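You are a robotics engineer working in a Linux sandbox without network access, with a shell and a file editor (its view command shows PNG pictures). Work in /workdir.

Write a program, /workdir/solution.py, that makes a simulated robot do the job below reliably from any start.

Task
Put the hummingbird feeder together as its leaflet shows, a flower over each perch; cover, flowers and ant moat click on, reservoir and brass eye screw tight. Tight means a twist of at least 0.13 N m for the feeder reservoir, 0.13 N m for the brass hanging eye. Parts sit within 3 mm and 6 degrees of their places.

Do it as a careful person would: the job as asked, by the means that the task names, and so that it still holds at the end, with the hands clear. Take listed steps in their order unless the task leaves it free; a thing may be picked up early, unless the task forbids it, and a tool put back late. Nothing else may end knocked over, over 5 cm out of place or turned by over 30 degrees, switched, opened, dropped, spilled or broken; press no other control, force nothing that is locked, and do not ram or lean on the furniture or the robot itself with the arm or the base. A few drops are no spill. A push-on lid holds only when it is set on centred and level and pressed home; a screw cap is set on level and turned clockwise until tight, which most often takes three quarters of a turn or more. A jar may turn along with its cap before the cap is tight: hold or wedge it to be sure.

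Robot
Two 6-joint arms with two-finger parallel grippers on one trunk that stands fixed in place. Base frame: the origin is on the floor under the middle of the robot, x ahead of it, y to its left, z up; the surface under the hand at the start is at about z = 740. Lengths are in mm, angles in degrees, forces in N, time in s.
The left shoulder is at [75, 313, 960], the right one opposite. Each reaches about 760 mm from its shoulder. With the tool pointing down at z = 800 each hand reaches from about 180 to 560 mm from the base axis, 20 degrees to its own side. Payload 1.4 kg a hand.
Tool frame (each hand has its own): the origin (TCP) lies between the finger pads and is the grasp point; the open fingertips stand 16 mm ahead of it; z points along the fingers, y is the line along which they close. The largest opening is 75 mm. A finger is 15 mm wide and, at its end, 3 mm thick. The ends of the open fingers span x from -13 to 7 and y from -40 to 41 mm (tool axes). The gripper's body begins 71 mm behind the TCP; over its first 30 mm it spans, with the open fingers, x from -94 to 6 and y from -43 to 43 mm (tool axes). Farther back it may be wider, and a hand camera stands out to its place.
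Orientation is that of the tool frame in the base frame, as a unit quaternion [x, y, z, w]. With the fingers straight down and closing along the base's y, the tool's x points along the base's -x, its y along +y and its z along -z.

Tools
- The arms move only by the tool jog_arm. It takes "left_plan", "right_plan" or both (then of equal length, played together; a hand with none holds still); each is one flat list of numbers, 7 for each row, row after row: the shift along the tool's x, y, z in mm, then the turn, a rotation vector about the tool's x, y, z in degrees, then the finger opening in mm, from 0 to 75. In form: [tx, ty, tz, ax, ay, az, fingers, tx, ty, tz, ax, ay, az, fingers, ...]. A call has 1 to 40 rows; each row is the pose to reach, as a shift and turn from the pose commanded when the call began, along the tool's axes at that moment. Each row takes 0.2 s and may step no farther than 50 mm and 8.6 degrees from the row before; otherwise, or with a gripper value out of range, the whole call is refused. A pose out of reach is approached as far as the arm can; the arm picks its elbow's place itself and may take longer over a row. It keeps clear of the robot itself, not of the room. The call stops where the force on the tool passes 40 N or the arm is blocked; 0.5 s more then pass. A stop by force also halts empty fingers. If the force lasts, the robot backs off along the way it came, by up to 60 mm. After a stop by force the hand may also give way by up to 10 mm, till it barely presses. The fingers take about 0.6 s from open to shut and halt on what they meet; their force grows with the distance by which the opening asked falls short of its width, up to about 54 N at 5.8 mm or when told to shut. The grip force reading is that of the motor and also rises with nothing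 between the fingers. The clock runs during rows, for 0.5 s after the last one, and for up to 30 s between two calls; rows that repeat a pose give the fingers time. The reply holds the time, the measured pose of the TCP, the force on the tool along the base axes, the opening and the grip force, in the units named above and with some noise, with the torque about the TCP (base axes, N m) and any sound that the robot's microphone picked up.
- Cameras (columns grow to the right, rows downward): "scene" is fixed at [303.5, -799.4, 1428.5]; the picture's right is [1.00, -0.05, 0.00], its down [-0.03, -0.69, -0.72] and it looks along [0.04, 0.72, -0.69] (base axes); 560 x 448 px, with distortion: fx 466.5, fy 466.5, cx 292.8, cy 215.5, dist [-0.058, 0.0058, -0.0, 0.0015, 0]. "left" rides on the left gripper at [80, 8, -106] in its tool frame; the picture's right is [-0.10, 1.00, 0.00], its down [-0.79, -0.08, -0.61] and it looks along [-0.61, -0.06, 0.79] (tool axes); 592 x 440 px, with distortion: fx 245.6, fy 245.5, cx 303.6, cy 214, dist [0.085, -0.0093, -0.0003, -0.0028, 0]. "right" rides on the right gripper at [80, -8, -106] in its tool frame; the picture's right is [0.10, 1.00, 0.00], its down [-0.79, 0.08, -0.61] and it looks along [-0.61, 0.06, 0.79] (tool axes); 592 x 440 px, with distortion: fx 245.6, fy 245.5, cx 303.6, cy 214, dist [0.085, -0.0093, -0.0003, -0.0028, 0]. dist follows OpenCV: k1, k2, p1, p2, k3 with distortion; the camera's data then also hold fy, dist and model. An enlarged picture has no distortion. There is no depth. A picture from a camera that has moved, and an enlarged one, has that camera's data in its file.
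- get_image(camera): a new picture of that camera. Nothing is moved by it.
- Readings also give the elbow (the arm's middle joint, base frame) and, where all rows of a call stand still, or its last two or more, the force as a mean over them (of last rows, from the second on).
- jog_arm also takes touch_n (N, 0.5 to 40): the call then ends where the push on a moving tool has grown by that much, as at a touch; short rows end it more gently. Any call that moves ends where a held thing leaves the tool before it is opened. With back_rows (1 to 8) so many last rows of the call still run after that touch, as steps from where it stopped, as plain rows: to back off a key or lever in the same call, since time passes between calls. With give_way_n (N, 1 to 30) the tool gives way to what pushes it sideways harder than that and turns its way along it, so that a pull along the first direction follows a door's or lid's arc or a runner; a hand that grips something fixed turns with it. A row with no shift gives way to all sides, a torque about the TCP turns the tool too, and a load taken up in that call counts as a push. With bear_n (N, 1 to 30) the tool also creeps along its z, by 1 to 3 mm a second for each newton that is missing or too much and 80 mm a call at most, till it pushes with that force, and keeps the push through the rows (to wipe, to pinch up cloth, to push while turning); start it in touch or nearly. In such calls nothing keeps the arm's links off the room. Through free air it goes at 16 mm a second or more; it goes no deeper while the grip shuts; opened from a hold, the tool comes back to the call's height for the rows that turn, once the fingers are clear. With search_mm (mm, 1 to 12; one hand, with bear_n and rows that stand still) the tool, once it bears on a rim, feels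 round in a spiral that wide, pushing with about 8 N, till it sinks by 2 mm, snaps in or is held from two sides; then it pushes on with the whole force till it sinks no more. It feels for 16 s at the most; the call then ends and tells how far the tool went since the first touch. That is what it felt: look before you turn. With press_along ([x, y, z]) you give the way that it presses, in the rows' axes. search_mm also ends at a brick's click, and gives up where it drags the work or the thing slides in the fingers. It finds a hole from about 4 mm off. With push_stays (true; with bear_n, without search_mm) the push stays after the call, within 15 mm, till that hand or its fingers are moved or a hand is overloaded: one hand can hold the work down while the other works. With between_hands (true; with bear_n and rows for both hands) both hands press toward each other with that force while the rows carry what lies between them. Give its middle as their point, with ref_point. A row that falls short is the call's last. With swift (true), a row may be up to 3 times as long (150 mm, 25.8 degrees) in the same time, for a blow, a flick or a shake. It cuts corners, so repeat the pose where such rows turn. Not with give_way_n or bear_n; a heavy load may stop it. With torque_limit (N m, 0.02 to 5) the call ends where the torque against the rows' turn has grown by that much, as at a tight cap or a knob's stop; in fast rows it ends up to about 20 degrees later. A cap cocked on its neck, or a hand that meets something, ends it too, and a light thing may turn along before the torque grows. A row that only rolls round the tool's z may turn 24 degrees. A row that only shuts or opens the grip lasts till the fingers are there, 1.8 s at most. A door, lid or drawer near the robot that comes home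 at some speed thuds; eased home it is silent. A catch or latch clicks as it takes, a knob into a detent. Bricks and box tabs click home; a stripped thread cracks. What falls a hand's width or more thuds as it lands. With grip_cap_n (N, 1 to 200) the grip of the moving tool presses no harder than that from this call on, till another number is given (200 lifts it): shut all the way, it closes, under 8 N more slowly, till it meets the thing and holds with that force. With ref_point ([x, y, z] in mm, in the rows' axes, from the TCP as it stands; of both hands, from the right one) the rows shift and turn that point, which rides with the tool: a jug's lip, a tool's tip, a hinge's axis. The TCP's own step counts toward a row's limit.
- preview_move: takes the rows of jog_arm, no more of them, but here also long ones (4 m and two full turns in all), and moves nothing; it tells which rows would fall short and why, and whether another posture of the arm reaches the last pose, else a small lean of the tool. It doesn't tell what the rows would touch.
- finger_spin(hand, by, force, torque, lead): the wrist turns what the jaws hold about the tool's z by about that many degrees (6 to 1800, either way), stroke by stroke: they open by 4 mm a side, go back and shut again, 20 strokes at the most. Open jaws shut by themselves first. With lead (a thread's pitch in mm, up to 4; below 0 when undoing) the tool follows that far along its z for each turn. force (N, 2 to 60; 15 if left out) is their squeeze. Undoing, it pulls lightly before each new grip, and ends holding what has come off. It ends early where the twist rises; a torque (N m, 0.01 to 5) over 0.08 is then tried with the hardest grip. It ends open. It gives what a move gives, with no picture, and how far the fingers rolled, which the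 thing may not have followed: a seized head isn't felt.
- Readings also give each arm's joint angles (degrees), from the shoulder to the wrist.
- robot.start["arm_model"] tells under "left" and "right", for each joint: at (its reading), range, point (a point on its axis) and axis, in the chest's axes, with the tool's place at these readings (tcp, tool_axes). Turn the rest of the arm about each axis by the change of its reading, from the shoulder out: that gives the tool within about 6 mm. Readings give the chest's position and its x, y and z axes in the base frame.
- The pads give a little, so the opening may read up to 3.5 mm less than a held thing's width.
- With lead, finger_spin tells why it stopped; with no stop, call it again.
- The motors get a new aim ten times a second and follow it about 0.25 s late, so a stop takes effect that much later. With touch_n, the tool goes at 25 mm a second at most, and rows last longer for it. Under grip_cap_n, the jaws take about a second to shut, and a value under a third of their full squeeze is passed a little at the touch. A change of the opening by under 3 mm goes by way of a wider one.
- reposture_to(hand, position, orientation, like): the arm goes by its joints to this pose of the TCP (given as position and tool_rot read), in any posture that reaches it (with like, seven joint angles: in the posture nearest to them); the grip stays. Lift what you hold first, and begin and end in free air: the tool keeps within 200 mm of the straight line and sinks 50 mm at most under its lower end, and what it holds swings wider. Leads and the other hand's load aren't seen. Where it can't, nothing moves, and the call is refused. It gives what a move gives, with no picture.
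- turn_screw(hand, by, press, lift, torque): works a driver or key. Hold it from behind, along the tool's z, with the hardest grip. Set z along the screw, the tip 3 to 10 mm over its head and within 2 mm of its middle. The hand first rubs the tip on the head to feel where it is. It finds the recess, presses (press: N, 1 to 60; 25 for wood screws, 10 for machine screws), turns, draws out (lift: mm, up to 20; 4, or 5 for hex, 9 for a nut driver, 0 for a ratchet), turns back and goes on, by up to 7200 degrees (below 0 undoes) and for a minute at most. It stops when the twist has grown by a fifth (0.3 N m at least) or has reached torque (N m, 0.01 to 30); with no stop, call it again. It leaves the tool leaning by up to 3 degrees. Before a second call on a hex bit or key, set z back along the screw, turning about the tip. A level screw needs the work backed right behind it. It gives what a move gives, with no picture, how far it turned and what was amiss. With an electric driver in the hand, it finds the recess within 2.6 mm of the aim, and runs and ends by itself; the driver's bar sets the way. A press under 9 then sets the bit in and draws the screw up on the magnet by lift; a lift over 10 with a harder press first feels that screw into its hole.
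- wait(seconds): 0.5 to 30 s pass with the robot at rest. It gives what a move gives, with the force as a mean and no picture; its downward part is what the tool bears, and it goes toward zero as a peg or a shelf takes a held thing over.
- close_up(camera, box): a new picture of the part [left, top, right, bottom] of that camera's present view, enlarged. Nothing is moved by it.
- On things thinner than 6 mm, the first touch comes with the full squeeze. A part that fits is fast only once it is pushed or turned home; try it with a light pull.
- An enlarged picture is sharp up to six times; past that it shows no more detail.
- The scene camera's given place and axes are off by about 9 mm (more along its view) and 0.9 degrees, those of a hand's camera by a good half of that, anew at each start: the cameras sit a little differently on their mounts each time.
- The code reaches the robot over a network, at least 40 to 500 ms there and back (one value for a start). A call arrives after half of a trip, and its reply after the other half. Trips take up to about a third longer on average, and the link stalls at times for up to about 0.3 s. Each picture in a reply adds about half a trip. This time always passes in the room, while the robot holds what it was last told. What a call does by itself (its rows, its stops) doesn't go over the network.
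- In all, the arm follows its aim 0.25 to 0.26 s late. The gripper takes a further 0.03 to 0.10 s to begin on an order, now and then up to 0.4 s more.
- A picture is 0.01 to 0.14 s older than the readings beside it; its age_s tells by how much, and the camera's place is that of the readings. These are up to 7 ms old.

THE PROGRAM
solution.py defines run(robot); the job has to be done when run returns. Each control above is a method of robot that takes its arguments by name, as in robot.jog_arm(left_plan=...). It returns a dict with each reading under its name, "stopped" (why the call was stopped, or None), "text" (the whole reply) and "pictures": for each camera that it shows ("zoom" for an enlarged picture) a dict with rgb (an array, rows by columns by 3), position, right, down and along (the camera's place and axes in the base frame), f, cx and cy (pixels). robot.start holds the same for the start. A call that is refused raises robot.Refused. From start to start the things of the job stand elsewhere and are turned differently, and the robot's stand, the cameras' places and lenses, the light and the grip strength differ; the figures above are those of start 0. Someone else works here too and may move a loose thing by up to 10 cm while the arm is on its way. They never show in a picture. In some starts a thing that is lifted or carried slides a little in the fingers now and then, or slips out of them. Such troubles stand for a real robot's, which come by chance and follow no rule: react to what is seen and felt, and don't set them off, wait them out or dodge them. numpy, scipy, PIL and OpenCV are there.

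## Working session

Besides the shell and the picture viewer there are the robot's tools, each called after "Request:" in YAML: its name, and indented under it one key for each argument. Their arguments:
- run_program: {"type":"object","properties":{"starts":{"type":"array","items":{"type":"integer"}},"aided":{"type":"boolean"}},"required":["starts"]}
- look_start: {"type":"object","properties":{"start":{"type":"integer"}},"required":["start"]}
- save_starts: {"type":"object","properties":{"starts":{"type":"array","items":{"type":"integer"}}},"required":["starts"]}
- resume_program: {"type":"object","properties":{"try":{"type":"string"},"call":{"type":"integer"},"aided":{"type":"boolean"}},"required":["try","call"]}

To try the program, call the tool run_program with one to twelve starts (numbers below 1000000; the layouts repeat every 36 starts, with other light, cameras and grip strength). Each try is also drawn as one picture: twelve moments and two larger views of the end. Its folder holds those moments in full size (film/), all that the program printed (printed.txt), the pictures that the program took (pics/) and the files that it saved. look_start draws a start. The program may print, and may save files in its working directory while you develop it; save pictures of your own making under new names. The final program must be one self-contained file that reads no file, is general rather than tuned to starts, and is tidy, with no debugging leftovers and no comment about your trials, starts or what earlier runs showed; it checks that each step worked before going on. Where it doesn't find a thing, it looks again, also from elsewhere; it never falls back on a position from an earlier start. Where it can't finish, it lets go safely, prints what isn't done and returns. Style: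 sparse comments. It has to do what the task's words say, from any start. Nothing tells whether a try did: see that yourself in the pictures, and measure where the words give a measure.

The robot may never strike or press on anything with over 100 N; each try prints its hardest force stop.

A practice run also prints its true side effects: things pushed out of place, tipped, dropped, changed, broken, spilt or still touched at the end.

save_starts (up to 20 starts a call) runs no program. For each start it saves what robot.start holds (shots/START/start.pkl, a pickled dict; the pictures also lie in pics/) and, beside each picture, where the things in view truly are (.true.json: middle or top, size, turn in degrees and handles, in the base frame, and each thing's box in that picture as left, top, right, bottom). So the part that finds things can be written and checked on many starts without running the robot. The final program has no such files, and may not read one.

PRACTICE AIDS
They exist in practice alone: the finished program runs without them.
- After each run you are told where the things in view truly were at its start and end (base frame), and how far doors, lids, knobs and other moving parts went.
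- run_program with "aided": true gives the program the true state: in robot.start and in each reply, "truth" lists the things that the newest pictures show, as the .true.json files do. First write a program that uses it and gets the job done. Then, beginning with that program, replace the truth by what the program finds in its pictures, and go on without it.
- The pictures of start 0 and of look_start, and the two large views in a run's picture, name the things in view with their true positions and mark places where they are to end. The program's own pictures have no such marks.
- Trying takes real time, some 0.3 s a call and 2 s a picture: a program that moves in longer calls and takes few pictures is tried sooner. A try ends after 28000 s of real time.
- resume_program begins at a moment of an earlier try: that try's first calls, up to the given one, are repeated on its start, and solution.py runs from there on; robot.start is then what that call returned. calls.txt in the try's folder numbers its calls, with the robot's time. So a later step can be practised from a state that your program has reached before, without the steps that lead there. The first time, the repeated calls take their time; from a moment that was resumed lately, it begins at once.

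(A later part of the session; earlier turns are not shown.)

```bash
cd /workdir; ls; wc src/*.py
```

```text
exp
mont.py
pics
runs
shots
solution.py
src
start0
tmp
  100   276  2034 src/a_geom.py
  121   768  5548 src/b_mesh.py
  107   811  5668 src/c_parts.py
  224  1567 11501 src/d_vision.py
   66   501  3213 src/e_kin.py
  208  1282 10417 src/f_arm.py
  106   571  4652 src/g_world.py
  198  1338 10462 src/h_find.py
  166  1127  7574 src/i_plan.py
  163   862  7669 src/j_job.py
 1459  9103 68738 total
```

```bash
cd /workdir; cat src/a_geom.py src/b_mesh.py src/c_parts.py
```

```text
"""Assembles the hummingbird feeder in the order of its leaflet.

Lengths are in mm and angles in degrees. A pose is a 4 x 4 matrix in the base frame.
"""
import functools
import itertools

import cv2
import numpy as np
from scipy.spatial import ConvexHull
from scipy.spatial.transform import Rotation

TABLE = 740.0
UP = np.array([0.0, 0.0, 1.0])
DOWN = np.diag([-1.0, 1.0, -1.0])
HANDS = ("left", "right")
norm = np.linalg.norm


# ---------------------------------------------------------------- poses

def rot(vector):
    return cv2.Rodrigues(np.radians(np.asarray(vector, float)))[0]


def rot_x(angle):
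    return rot([angle, 0, 0])


def rot_y(angle):
    return rot([0, angle, 0])


def rot_z(angle):
    return rot([0, 0, angle])


def rotvec(R):
    return Rotation.from_matrix(R).as_rotvec(degrees=True)


def pose(R=None, p=(0, 0, 0)):
    T = np.eye(4)
    if R is not None:
        T[:3, :3] = R
    T[:3, 3] = p
    return T


def inv(T):
    return pose(T[:3, :3].T, -T[:3, :3].T @ T[:3, 3])


def apply(T, points):
    return np.asarray(points, float) @ T[:3, :3].T + T[:3, 3]


def shifted(T, by):
    return pose(T[:3, :3], T[:3, 3] + by)


def raised(T, by):
    return shifted(T, UP * by)


def nudged(T, d):
    """T shifted by d[:3] and turned about its own origin by d[3:]."""
    return pose(rot(d[3:]) @ T[:3, :3], T[:3, 3] + d[:3])


def gap(A, B):
    """The nudge that takes A to B."""
    return np.r_[B[:3, 3] - A[:3, 3], rotvec(B[:3, :3] @ A[:3, :3].T)]


def unit(v):
    return v / (norm(v, axis=-1, keepdims=True) + 1e-12)


def wrap(angle, period=360.0):
    return (angle + period / 2) % period - period / 2


def heading(v):
    return np.degrees(np.arctan2(v[1], v[0]))


def angle_between(a, b):
    return np.degrees(np.arccos(np.clip(unit(a) @ unit(b), -1, 1)))


def swing(a, b):
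    """The shortest rotation that takes direction a to direction b."""
    return rot(unit(np.cross(a, b)) * angle_between(a, b))


def levelled(T):
    return pose(swing(T[:3, 2], UP) @ T[:3, :3], T[:3, 3])


# ---------------------------------------------------------------- shapes

def lathe(profile, n=48, lobes=0):
    """A solid of revolution from (radius, height[, lobe depth]) points, listed outside upward."""
    a = np.arange(n) * 2 * np.pi / n
    V, F = [], []
    for point in profile:
        r = max(point[0], 0.01) + (point[2] * np.cos(lobes * a) if len(point) > 2 else 0)
        V.append(np.c_[r * np.cos(a), r * np.sin(a), np.full(n, point[1])])
    i, j = np.arange(n), (np.arange(n) + 1) % n
    for k in range(0, n * (len(profile) - 1), n):
        F += [np.c_[k + i, k + j, k + n + j], np.c_[k + i, k + n + j, k + n + i]]
    return np.vstack(V), np.vstack(F)


def hull(points):
    V = np.asarray(points, float)
    shell = ConvexHull(V)
    F = shell.simplices.copy()
    flip = np.sum(np.cross(V[F[:, 1]] - V[F[:, 0]], V[F[:, 2]] - V[F[:, 0]]) * shell.equations[:, :3], 1) < 0
    F[flip] = F[flip, ::-1]
    return V, F


def box(xs, ys, zs, r=0.0):
    """A box whose edges are rounded with radius r."""
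    signs = np.array(list(itertools.product((-1, 1), repeat=3)), float)
    span = np.array([xs, ys, zs], float)
    core = span.mean(1) + signs * ((span[:, 1] - span[:, 0]) / 2 - r)
    if r == 0:
        return core, hull(signs)[1]
    octant = unit(np.array([d for d in itertools.product((0, 1, 2), repeat=3) if max(d) == 2], float) + 0.02)
    bulge = signs[:, None] * octant
    return (core[:, None] + r * bulge).reshape(-1, 3), hull((signs[:, None] + 0.3 * bulge).reshape(-1, 3))[1]


def arc(r, z, radius, start, end, n=4):
    return [(r + radius * np.cos(a), z + radius * np.sin(a)) for a in np.radians(np.linspace(start, end, n))]


def circle(r, z, x=0.0, n=32):
    a = np.arange(n) * 2 * np.pi / n
    return np.c_[x + r * np.cos(a), r * np.sin(a), np.full(n, z)]


def placed(piece, T):
    return apply(T, piece[0]), piece[1]


class Shape:
    """Triangles with their edges, and closed lines that are drawn on them."""

    def __init__(self, colour, pieces, lines=(), creases=True):
        self.colour, self.pieces, self.lines = colour, pieces, lines
        starts = np.cumsum([0] + [len(v) for v, _ in pieces])
        V = np.vstack([v for v, _ in pieces])
        self.F = F = np.vstack([f + s for (_, f), s in zip(pieces, starts)])
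        self.N = unit(np.cross(V[F[:, 1]] - V[F[:, 0]], V[F[:, 2]] - V[F[:, 0]]))
        halves = np.sort(np.vstack([F[:, [0, 1]], F[:, [1, 2]], F[:, [2, 0]]]), 1)
        order = np.lexsort(halves.T)
        halves, face = halves[order], order % len(F)
        twin = np.flatnonzero((halves[1:] == halves[:-1]).all(1))
        self.E, self.sides = halves[twin], np.c_[face[twin], face[twin + 1]]
        self.sharp = np.sum(self.N[self.sides[:, 0]] * self.N[self.sides[:, 1]], 1) < 0.75
        self.creases = creases
        self.L = np.zeros((0, 2), int)
        for line in lines:
            i = len(V) + np.arange(len(line))
            V, self.L = np.vstack([V, line]), np.vstack([self.L, np.c_[i, np.roll(i, -1)]])
        self.V = V
        self.shell = V[ConvexHull(V).vertices]
        self.middle = (V.min(0) + V.max(0)) / 2
        self.radius = norm(V - self.middle, axis=1).max()

    def screen(self, T):
        """Per facing triangle, the map from a point in the camera's frame to its three weights."""
        A, B, C = apply(T, self.V)[self.F].transpose(1, 0, 2)
        M = np.stack([np.cross(B, C), np.cross(C, A), np.cross(A, B)])
        det = np.sum(A * M[0], 1)
        facing = det < -1e-6
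        return (M[:, facing] / det[facing, None]).astype(np.float32)

    def edges(self, T, spacing):
        """Points on the edges that may show from a camera at the origin, with their directions."""
        V, N = apply(T, self.V), self.N @ T[:3, :3].T
        facing = -np.sum(N * unit(V[self.F[:, 0]]), 1)[self.sides]
        front = facing > 0
        rim = front[:, 0] != front[:, 1]
        pick = np.flatnonzero(rim | (self.sharp & front[:, 0] & self.creases))
        E = np.vstack([self.E[pick], self.L])
        a, b = V[E[:, 0]], V[E[:, 1]]
        across = unit(np.cross(a, b))
        outward = N[self.sides[pick, np.argmin(facing[pick], 1)]] + 0.1 * N[self.sides[pick]].sum(1)
        smooth = np.flatnonzero(~self.sharp[pick])
        across[:len(pick)] *= np.sign(np.sum(across[:len(pick)] * outward, 1))[:, None]
        across[smooth] = unit(N[self.sides[pick[smooth]]].sum(1))
        length = np.r_[0, np.cumsum(norm(unit(b) - unit(a), axis=1))]
        at = np.arange(spacing / 2, length[-1], spacing)
        k = np.searchsorted(length, at) - 1
        t = ((at - length[k]) / (length[k + 1] - length[k]))[:, None]
        grazing = self.sharp & (front & (facing < 0.3)).any(1)
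        kinds = np.vstack([np.c_[rim, grazing, rim & False][pick], np.tile([False, False, True], (len(self.L), 1))])
        return a[k] * (1 - t) + b[k] * t, across[k], kinds[k].T, (E[k], t)


def covered(screen, points, margin=None):
    """Which points lie behind a screen's triangles; with no margin, anywhere on a ray through them."""
    p = points.astype(np.float32)
    a, b, c = (p @ m.T for m in screen)
    hit = (a >= 0) & (b >= 0) & (c >= 0)
    if margin is not None:
        hit &= a + b + c > (1 + margin / norm(p, axis=1))[:, None]
    return hit.any(1)


def joined(members):
    """One shape from (shape, pose) pairs of one colour."""
    return Shape(members[0][0].colour, [placed(piece, T) for shape, T in members for piece in shape.pieces],
                 [apply(T, line) for shape, T in members for line in shape.lines])


# ---------------------------------------------------------------- the parts

QUARTERS = [pose(rot_z(a)) for a in (0, 90, 180, 270)]


def square(x, half, z):
    return [(x - half, -half, z), (x + half, -half, z), (x + half, half, z), (x - half, half, z)]


SHAPES = {
    "base": Shape("red", [lathe([(0, 0), (59, 0), (59, 28), (55.8, 28)] + arc(53.8, 5, 2, 0, -90) + [(0, 3)], 72)]
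                  + [placed(box((57.5, 79.5), (-10.5, 10.5), (0, 16.5)), T) for T in QUARTERS],
                  [apply(T, square(69, 4.5, 16.5)) for T in QUARTERS]),
    "cover": Shape("red", [lathe([(7.9, 0), (55, 0), (55, 7.2), (59.5, 7.2), (59.5, 10.3), (57, 12.5), (21, 12.5),
                                  (21, 33), (15.4, 33), (15.4, 14.9), (7.9, 14.9), (7.9, 0)], 72)],
                   [apply(T, circle(5, 12.5, 41, 20)) for T in QUARTERS]),
    "perch": Shape("green", [box((-6.9, 6.9), (-6.9, 6.9), (0, 13.8), 1.4), box((-4.05, 4.05), (-4.05, 4.05), (-11.5, 2), 0.8),
                             box((0, 35), (-2.85, 2.85), (3, 8.7), 1.2),
                             placed(lathe(arc(0, -12, 3, -90, 0) + arc(0, 12, 3, 0, 90), 12), pose(rot_x(90), (35, 0, 5.8)))],
                   creases=False),
    "flower": Shape("yellow", [lathe([(0, 0), (3.5, 0), (4.5, 1), (4.5, 9), (9, 9), (10.5, 12.5, 0.4), (11.3, 15.3, 2),
                                      (13, 20.9, 1.6), (12.9, 21, 1.6), (2, 16.9), (0, 16.9)], 48, 6)],
                    [circle(2, 17.2, n=12)]),
    "gasket": Shape("black", [lathe([(8, 0), (14.5, 0), (14.5, 5.6), (8, 5.6), (8, 0)])]),
    "reservoir": Shape("clear", [lathe([(0, 0), (14.2, 0), (14.2, 19.3), (27.7, 39.2)] + arc(22.1, 109.1, 5.6, 0, 90)
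                                       + [(8, 114.7), (8, 124), (0, 124)])],
                       [circle(28, z, n=48) for z in (53.8, 73.5, 93.3)]),
    "moat": Shape("red", [lathe([(0, 0), (16, 0), (16, 12), (23.1, 12), (26.5, 34), (23.4, 34), (20.5, 14), (7, 14),
                                 (7, 34), (3, 34), (3, 41), (2, 42), (0, 42)])]),
    "eye": Shape("brass", [lathe([(0, 0), (8.85, 0), (8.85, 10), (4, 13), (0, 13)], 32),
                           placed(lathe(arc(11.8, 0, 2.35, -180, 180, 11), 32), pose(rot_x(90), (0, 0, 26)))]),
}


def fingers(width, length=5):
    """The two fingers in the tool's frame."""
    levels = ((16, 3.9, -6.4, 0, 0, 1.5, 1.7), (12.9, 7, -9.8, 0, 0, 1.8, 2), (-14.1, 7.3, -32, 0.2, 0.6, 6.4, 6.5),
              (-37.7, 7.4, -57.9, 2.5, 3.5, 16, 18), (-62, 7.4, -100, 3, 3.5, 27, 27))
    V = np.array([(x, width / 2 + y, z) for z, front, back, a, b, c, d in levels[:length]
                  for x, y in ((front, a), (front, c), (back, d), (back, b))])
    F = [(0, 1, 2), (0, 2, 3)]
    for k, i in itertools.product(range(0, len(V) - 4, 4), range(4)):
        j = (i + 1) % 4
        F += [(k + i, k + 4 + j, k + j), (k + i, k + 4 + i, k + 4 + j)]
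    F = np.array(F)
    return Shape("dark", [(V, F), (V * (1, -1, 1), F[:, ::-1])], creases=False)


PALM = Shape("dark", [box((-100, 9), (-62, 62), (-100, -60))])


class Tube:
    def __init__(self, outer, low, high, inner=None):
        self.radii = (-outer if inner is None else inner, outer)
        self.span = np.array([self.radii, (low, high)], float)

    def distance(self, p):
        return distance_to_span(np.stack([np.hypot(p[..., 0], p[..., 1]), p[..., 2]], -1), self.span)


class Block:
    def __init__(self, xs, ys, zs, R=np.eye(3)):
        self.span, self.R = np.array([xs, ys, zs], float), R

    def distance(self, p):
        return distance_to_span(p @ self.R, self.span)


def distance_to_span(p, span):
    d = np.maximum(span[:, 0] - p, p - span[:, 1])
    return norm(np.maximum(d, 0), axis=-1) + np.minimum(d.max(-1), 0)


SOLIDS = {
    "base": [Tube(59, 0, 28, 55.8), Tube(59, 0, 3)]
            + [Block((57, 79.5), (-10.5, 10.5), (0, 16.5), T[:3, :3]) for T in QUARTERS],
    "cover": [Tube(59.5, 0, 12.5), Tube(21, 0, 33, 15.4)],
    "perch": [Block((-7, 7), (-7, 7), (0, 14)), Block((-4, 4), (-4, 4), (-12, 0)),
              Block((0, 35), (-3, 3), (3, 9)), Block((32, 38), (-15, 15), (3, 9))],
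    "flower": [Tube(4.5, 0, 9), Tube(11, 9, 15), Tube(14, 15, 21)],
    "gasket": [Tube(14.5, 0, 5.6)],
    "reservoir": [Tube(14.2, 0, 20), Tube(21, 20, 30), Tube(28, 30, 115), Tube(8, 115, 124)],
    "moat": [Tube(16, 0, 12), Tube(26.5, 12, 34), Tube(3, 34, 42)],
    "eye": [Tube(9, 0, 12), Block((-14.2, 14.2), (-2.4, 2.4), (12, 40.2))],
    "board": [Block((-125, 125), (-75, 75), (0, 19))],
    "stand": [Tube(36, 0, 17)],
    "robot": [Block((-300, 163), (-440, 440), (70, 142))]
             + [Block((-20, 150), (y - 80, y + 80), (100, 300)) for y in (-300, 300)],
    "leaflet": [Block((-4, 200), (-212, 212), (0, 330), rot_y(36))],
}
COUNTS = {"base": 1, "cover": 1, "perch": 4, "flower": 4, "gasket": 1, "reservoir": 1, "moat": 1, "eye": 1}
# The turn about its own axis after which a part looks the same; 0 for any turn.
SYMMETRY = {"base": 90, "cover": 90, "perch": 360, "flower": 60, "gasket": 0, "reservoir": 0, "moat": 0, "eye": 180}
# What each part goes on, and where.
SEATS = {
    "cover": ("base", [pose(p=(0, 0, 21.2))]),
    "perch": ("base", [T @ pose(p=(69, 0, 16.5)) for T in QUARTERS]),
    "flower": ("cover", [T @ pose(p=(41, 0, 3.3)) for T in QUARTERS]),
    "gasket": ("cover", [pose(p=(0, 0, 14))]),
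    "reservoir": ("cover", [pose(p=(0, 0, 20.5))]),
    "moat": ("reservoir", [pose(p=(0, 0, 115))]),
    "eye": ("moat", [pose(p=(0, 0, 34))]),
}
# How far above its seat a part meets the rim of its hole.
ENTRY = {"cover": 6.8, "perch": 11.5, "flower": 9, "gasket": 19, "reservoir": 12.5, "moat": 9, "eye": 8}
```

```bash
cd /workdir; cat src/d_vision.py src/e_kin.py
```

```text
# ---------------------------------------------------------------- pictures

TABLE_COLOUR = np.array([1.14, 1.0, 0.74])
# For each colour: a mix of red, green and blue that the table lacks, and its least share of the brightness.
KEYS = {
    "red": ((1.0, -1.55, 0.55), 0.22),
    "green": ((-1.0, 1.55, -0.55), 0.22),
    "yellow": ((0.0, 0.62, -1.0), 0.2),
    "brass": ((0.0, 0.62, -1.0), 0.18),
    "clear": ((-0.65, 0.0, 1.0), 0.045),
    "black": ((-0.33, -0.34, -0.33), 0.0),
    "dark": ((-0.6, -0.4, 0.0), 0.0),
}
# The range of log(blue / green), and the most of log(red / green).
BLUENESS = {"paper": (-0.23, 0.2, 0.3), "table": (-0.46, -0.23, 0.3), "wood": (-0.9, -0.47, 0.55)}


def soft(x):
    return np.clip(0.5 + 0.5 * x, 0, 1)


def likeness(rgb, colour):
    """How much the pixels look like a colour, from 0 to 1."""
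    r, g, b = rgb[..., 0], rgb[..., 1], rgb[..., 2]
    bright = (r + g + b) / 3 + 4
    if colour in BLUENESS:
        blue, red = np.log((b + 1) / (g + 1)), np.log((r + 1) / (g + 1))
        low, high, reddest = BLUENESS[colour]
        return soft(np.minimum(np.minimum(blue - low, high - blue), reddest - red) / 0.04) * (bright > 55)
    if colour == "black":
        return soft(np.log(80 / bright) / 0.4) * soft((0.5 - np.abs(np.log((r + 3) / (g + 3)) - 0.25)) / 0.15)
    if colour == "dark":
        return soft(np.log(85 / bright) / 0.7)
    mix, least = KEYS[colour]
    p = soft(((mix[0] * r + mix[1] * g + mix[2] * b) / bright - least) / (0.06 if colour == "clear" else 0.09))
    if colour in ("yellow", "brass"):
        p = p * soft((2.3 - r / (g + 2)) / 0.2)
    return p


class View:
    """A picture and the pose T of the camera that took it."""

    def __init__(self, picture, balance=1.0):
        self.rgb = cv2.GaussianBlur(picture["rgb"].astype(np.float32), (0, 0), 0.7) * np.float32(balance)
        self.glare = picture["rgb"].max(2) > 248
        self.size = np.array(self.rgb.shape[1::-1])
        self.f = picture["f"]
        self.scale = np.array([self.f, picture.get("fy", self.f)])
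        self.centre = np.array([picture["cx"], picture["cy"]]) + PIXEL_ORIGIN
        self.dist = np.array(picture.get("dist", np.zeros(5)), float)
        axes = np.array([picture["right"], picture["down"], picture["along"]], float).T
        self.T = pose(Rotation.from_matrix(axes).as_matrix(), picture["position"])
        self.screens, self.hand = [], []

    def open(self):
        """The pixels that the hand does not hide."""
        hidden = np.zeros(self.size[::-1], np.uint8)
        for shape, T in self.hand:
            hidden |= self.silhouette(shape, self.T @ T)
        return cv2.dilate(hidden, np.ones((2 * int(self.f / 90) + 1,) * 2)) == 0

    def hide(self, shape, T, spare):
        """Notes a shape that may hide others, give or take spare mm."""
        self.screens.append((shape.screen(inv(self.T) @ T), spare))

    def pixels(self, points):
        """Pixels of points in the camera's frame."""
        x, y = (points[..., :2] / np.maximum(points[..., 2:], 1.0)).T
        k1, k2, p1, p2, _ = self.dist
        r2 = np.minimum(x * x + y * y, 4.0)
        radial = 1 + k1 * r2 + k2 * r2 * r2
        return np.array([x * radial + 2 * p1 * x * y + p2 * (r2 + 2 * x * x),
                         y * radial + 2 * p2 * x * y + p1 * (r2 + 2 * y * y)]).T * self.scale + self.centre

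    def project(self, points):
        return self.pixels(apply(inv(self.T), points))

    def inside(self, pixels, border=0):
        return ((pixels >= border) & (pixels <= self.size - 1 - border)).all(-1)

    def rays(self, pixels):
        x = (np.asarray(pixels, float).reshape(-1, 1, 2) - self.centre) / self.scale
        x = cv2.undistortPoints(x, np.eye(3), self.dist)[:, 0]
        return unit(np.c_[x, np.ones(len(x))]) @ self.T[:3, :3].T

    def on_level(self, pixels, z):
        rays = self.rays(pixels)
        return self.T[:3, 3] + rays * (z - self.T[2, 3]) / np.minimum(rays[:, 2:], -1e-3)

    def sample(self, pixels):
        u = np.asarray(pixels, np.float32)
        return cv2.remap(self.rgb, u[..., 0], u[..., 1], cv2.INTER_LINEAR, borderMode=cv2.BORDER_REPLICATE)

    def lookup(self, points, *layers):
        """The values of pixel maps at a grid of points; 0 outside the picture."""
        P = apply(inv(self.T), points.reshape(-1, 3))
        u = np.where(P[:, 2:] > 0.4 * norm(P, axis=1)[:, None], self.pixels(P), -9)
        u = u.astype(np.float32).reshape(*points.shape[:2], 2)
        return [cv2.remap(layer.astype(np.float32), u[..., 0], u[..., 1], cv2.INTER_LINEAR) for layer in layers]

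    def silhouette(self, shape, T, shrink=1):
        mask = np.zeros(self.size[::-1] // shrink, np.uint8)
        corners = np.round((self.project(apply(T, shape.V)) + 0.5) * 16 / shrink - 8).clip(-1e5, 1e5)
        facing = np.sum(shape.N * (shape.V[shape.F[:, 0]] - apply(inv(T), self.T[:3, 3])), 1) < 0
        for triangle in corners.astype(np.int32)[shape.F[facing]]:
            cv2.fillConvexPoly(mask, triangle, 1, shift=4)
        return mask


class Outline:
    """The edges of a shape that a view should show, sampled as points on the shape."""

    def __init__(self, view, shape, T, spacing=5.0):
        self.view, self.colour = view, shape.colour
        C = inv(view.T) @ T
        P, across, (rim, grazing, line), (edge, along) = shape.edges(C, spacing / view.f)
        normal = unit(view.pixels(P + 0.01 * across) - view.pixels(P))
        step = across * norm(P, axis=1)[:, None] / view.f
        screen = shape.screen(C)
        keep = np.flatnonzero(P[:, 2] > 10)
        keep = keep[~covered(screen, P[keep], 0.7)]
        self.whole = max(len(keep), 1)
        keep = keep[view.inside(view.pixels(P[keep]), 3)]
        for other, spare in view.screens:
            for side in (-1, 1):
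                clear = P[keep] + side * (spare * across[keep] + 2 * step[keep])
                keep = keep[~covered(other, clear, -6.0)]
        self.points, self.normal = apply(inv(C), P[keep]), normal[keep]
        self.edge, self.along = edge[keep], along[keep]  # dev
        outer = rim[keep] & ~covered(screen, P[keep] + 2.5 * step[keep])
        # A wall seen at a glancing angle mirrors the table, so the colour may end at either of its edges.
        self.outer = outer | (grazing[keep] & ~rim[keep])
        self.stripe = line[keep] & (shape.colour == "clear")
        self.worth = np.where(outer & ~grazing[keep] | self.stripe, 1.0, 0.35)

    def search(self, T, reach, inner):
        """Finds the picture's edge near each point; returns its pixel and how clear it is."""
        view = self.view
        at = view.project(apply(T, self.points))
        step = max(0.7, reach / 14)
        offsets = np.arange(-int(reach / step) - 4, int(reach / step) + 5) * step
        line = at[:, None] + offsets[:, None] * self.normal[:, None]
        tangent = self.normal[:, None, ::-1] * (1.3, -1.3)
        rgb = (view.sample(line) + view.sample(line + tangent) + view.sample(line - tangent)) / 3
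        like, key, bright = likeness(rgb, self.colour), rgb @ np.float32(KEYS[self.colour][0]), rgb.mean(2) + 12
        level = (bright[:, :-6] + bright[:, 6:]) / 2
        drop = (key[:, 2:-4] - key[:, 4:-2]) / level
        score = np.clip(drop, 0, None) * np.clip(like[:, :-6] - like[:, 6:], 0, 1) * self.outer[:, None] * 6
        if self.colour == "clear":
            red = (rgb[..., 0] - rgb[..., 1]) / bright
            ridge = red[:, 3:-3] - np.maximum(red[:, :-6], red[:, 6:])
            score = np.where(self.stripe[:, None], 5 * np.clip(ridge, 0, None), 2.5 * score)
        if inner:
            change = norm(rgb[:, 2:-4] - rgb[:, 4:-2], axis=2) / level
            plain = 2 * change * np.maximum(like[:, :-6], like[:, 6:] * ~self.outer[:, None])
            score = np.where((score.max(1) > 0.25)[:, None], score, np.minimum(plain, 0.25 + 0.1 * plain))
        offsets = offsets[3:-3]
        k = 1 + np.argmax((np.sqrt(score) * np.exp(-0.5 * (offsets / reach) ** 2))[:, 1:-1], 1)
        a, b, c = (score[np.arange(len(k)), k + d] for d in (-1, 0, 1))
        fine = np.clip(0.5 * (a - c) / np.minimum(a - 2 * b + c, -1e-6), -1, 1)
        out = offsets[k] + fine * step + EDGE_BIAS * self.outer
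        return at + out[:, None] * self.normal, np.clip((b - 0.06) / 0.4, 0, 1)

    def misfit(self, T, found):
        """Each point's distance from its edge in pixels, and its change with a nudge of T."""
        view, world = self.view, apply(T, self.points)
        P = apply(inv(view.T), world)
        at = view.pixels(P)
        slope = np.stack([np.sum((view.pixels(P + 0.01 * d) - at) * self.normal, 1) * 100
                          for d in view.T[:3, :3]], 1)
        return (np.sum((found - at) * self.normal, 1),
                np.c_[slope, np.radians(np.cross(world - T[:3, 3], slope))])


class Fit:
    """A shape's pose T, how well it is known (info), and the share of its edges that agree (score)."""

    def __init__(self, T, info=np.zeros((6, 6)), score=0.0, shown=0.0):
        self.T, self.info, self.score, self.shown = T, info, score, shown

    def blend(self, T, spread):
        """The pose that best agrees with the fit and with T, which is known to within spread."""
        prior = np.diag(1.0 / np.square(spread))
        return nudged(self.T, np.linalg.solve(self.info + prior, prior @ gap(self.T, T)))


def fit(views, shapes, T, reach=4.0, slack=(8, 8, 8, 10, 10, 10), rounds=7):
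    """Moves a shape until its edges lie on those of the views; slack is how far off T may be.

    A glossy rim makes a part look thinner or thicker, so the outline may also swell by some tenths of a mm.
    """
    prior, anchor, swell = np.diag(1.0 / np.square(np.r_[slack, 0.2])), T, 0.0
    for n in range(rounds):
        late = n >= rounds - 3
        matches = []
        for view, shape in zip(views, shapes if isinstance(shapes, list) else [shapes] * len(views)):
            per_mm = view.f / norm(T[:3, 3] - view.T[:3, 3])
            pixels = max(2.5, per_mm * max(0.55, reach * 0.55 ** max(n - 1, 0)))
            outline = Outline(view, shape, T, np.clip(shape.radius * per_mm / (40 if late else 16), 1.5, 12))
            if len(outline.points) > 5:
                matches.append((outline, per_mm, pixels / 3) + outline.search(T, pixels, late))
        if not matches:
            return Fit(T)
        for _ in range(3):
            info, pull = np.zeros((7, 7)), np.zeros(7)
            agree = seen = whole = 0
            for outline, per_mm, spread, found, clear in matches:
                error, slope = outline.misfit(T, found)
                error, slope = error - swell * per_mm * outline.outer, np.c_[slope, per_mm * outline.outer]
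                worth = outline.worth
                weight = np.sqrt(worth) * clear / (1 + (error / spread) ** 2) ** 2 / spread ** 2 * min(1, 40 / len(error))
                info += slope.T @ (slope * weight[:, None])
                pull += slope.T @ (error * weight)
                agree += worth @ ((np.abs(error) < max(1.6, 0.3 * per_mm)) & (clear > 0.25))
                seen += worth.sum()
                whole += worth.sum() * outline.whole / len(error)
            step = np.linalg.solve(info + prior, pull + prior @ np.r_[gap(T, anchor), -swell])
            T, swell = nudged(T, step[:6]), swell + step[6]
    info = info[:6, :6] - np.outer(info[6, :6], info[6, :6]) / (info[6, 6] + prior[6, 6])
    return Fit(T, info, agree / seen, seen / whole)


# ---------------------------------------------------------------- kinematics

# The left arm; the right one is its mirror image. Per joint: the step to it, its axis and its sense.
SHOULDER = np.array([60.0, 300.0, 960.0])
LINKS = (((0, 0, 0), 2, -1), ((20, 0, 0), 1, 1), ((0, 0, 264), 1, 1),
         ((-60, 0, 245), 1, 1), ((0, 0, 74), 0, -1), ((0, 0, 0), 1, 1))
FLANGE = pose(rot_x(90), (44, -166.3, 0))
LIMITS = np.array([(-148, 173), (-88, 118), (2, 175), (-88, 88), (2, 178), (-118, 118)], float)
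JOINTS = [0, 1, 3, 4, 5, 6]
MIRROR = {"left": np.ones(4), "right": np.array([1.0, -1.0, 1.0, 1.0])}


def spins(axis, angles):
    """Poses that turn about one coordinate axis."""
    a, i, j = np.radians(angles), (axis + 1) % 3, (axis + 2) % 3
    T = np.tile(np.eye(4), np.shape(a) + (1, 1))
    T[..., i, i] = T[..., j, j] = np.cos(a)
    T[..., j, i], T[..., i, j] = np.sin(a), -np.sin(a)
    return T


def forward(hand, q):
    """The tool's pose, and the joints' axes and places, for joint angles q[..., 6]."""
    T, axes, places, m = pose(p=SHOULDER), [], [], MIRROR[hand]
    for j, (step, axis, sense) in enumerate(LINKS):
        turn = spins(axis, sense * q[..., j])
        turn[..., :3, 3] = step
        T = T @ turn
        axes.append(sense * T[..., :3, axis] * m[:3] * m[1])
        places.append(T[..., :3, 3] * m[:3])
    return T @ FLANGE * np.outer(m, m), np.stack(axes, -2), np.stack(places, -2)


def inverse(hand, T):
    """Joint angles for tool poses T[..., 4, 4], and how many degrees they keep from their limits."""
    m = MIRROR[hand]
    wrist = T * np.outer(m, m) @ inv(FLANGE)
    x, y, z = np.moveaxis(wrist[..., :3, 3] - SHOULDER, -1, 0)
    q0 = -np.degrees(np.arctan2(y, x))
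    R = spins(2, q0) @ wrist
    pitch = np.arctan2(R[..., 0, 1], R[..., 2, 1]) + np.pi
    r, z = np.hypot(x, y) - 20 - 74 * np.sin(pitch), z - 74 * np.cos(pitch)
    upper, lower, kink = 264, np.hypot(60, 245), np.arctan2(60, 245)
    bend = np.arccos(np.clip((r * r + z * z - upper ** 2 - lower ** 2) / (2 * upper * lower), -1, 1))
    q1 = np.arctan2(r, z) - np.arctan2(lower * np.sin(bend), upper + lower * np.cos(bend))
    q = np.degrees(np.stack([np.radians(q0), q1, bend + kink, pitch - q1 - bend - kink,
                             np.arccos(np.clip(R[..., 1, 1], -1, 1)), np.arctan2(-R[..., 1, 0], R[..., 1, 2])], -1))
    spare = np.minimum(q - LIMITS[:, 0], LIMITS[:, 1] - q).min(-1)
    return q, np.minimum(spare, np.minimum(np.degrees(bend) - 12, 70 - np.abs(q[..., 4] - 90)))


def leverage(axes, places, point):
    """The nudge at a point per degree about each axis, as columns."""
    return np.vstack([np.radians(np.cross(axes, point - places)).T, axes.T])


def gravity(hand, q):
    """The torque of the arm's own weight on each joint, in N m."""
    T, axes, places = forward(hand, q)
    hand_middle = T[..., :3, 3] + T[..., :3, :3] @ (-44, 0, -110)
    masses = ((1, 1.2, places[..., 1:3, :].mean(-2)), (2, 0.9, places[..., 2:4, :].mean(-2)),
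              (4, 0.8, places[..., 4, :]), (5, 0.9, hand_middle))
    return sum(kg * (np.arange(6) <= last) * np.sum(np.cross(at[..., None, :] - places, -0.00981 * UP) * axes, -1)
               for last, kg, at in masses)
```

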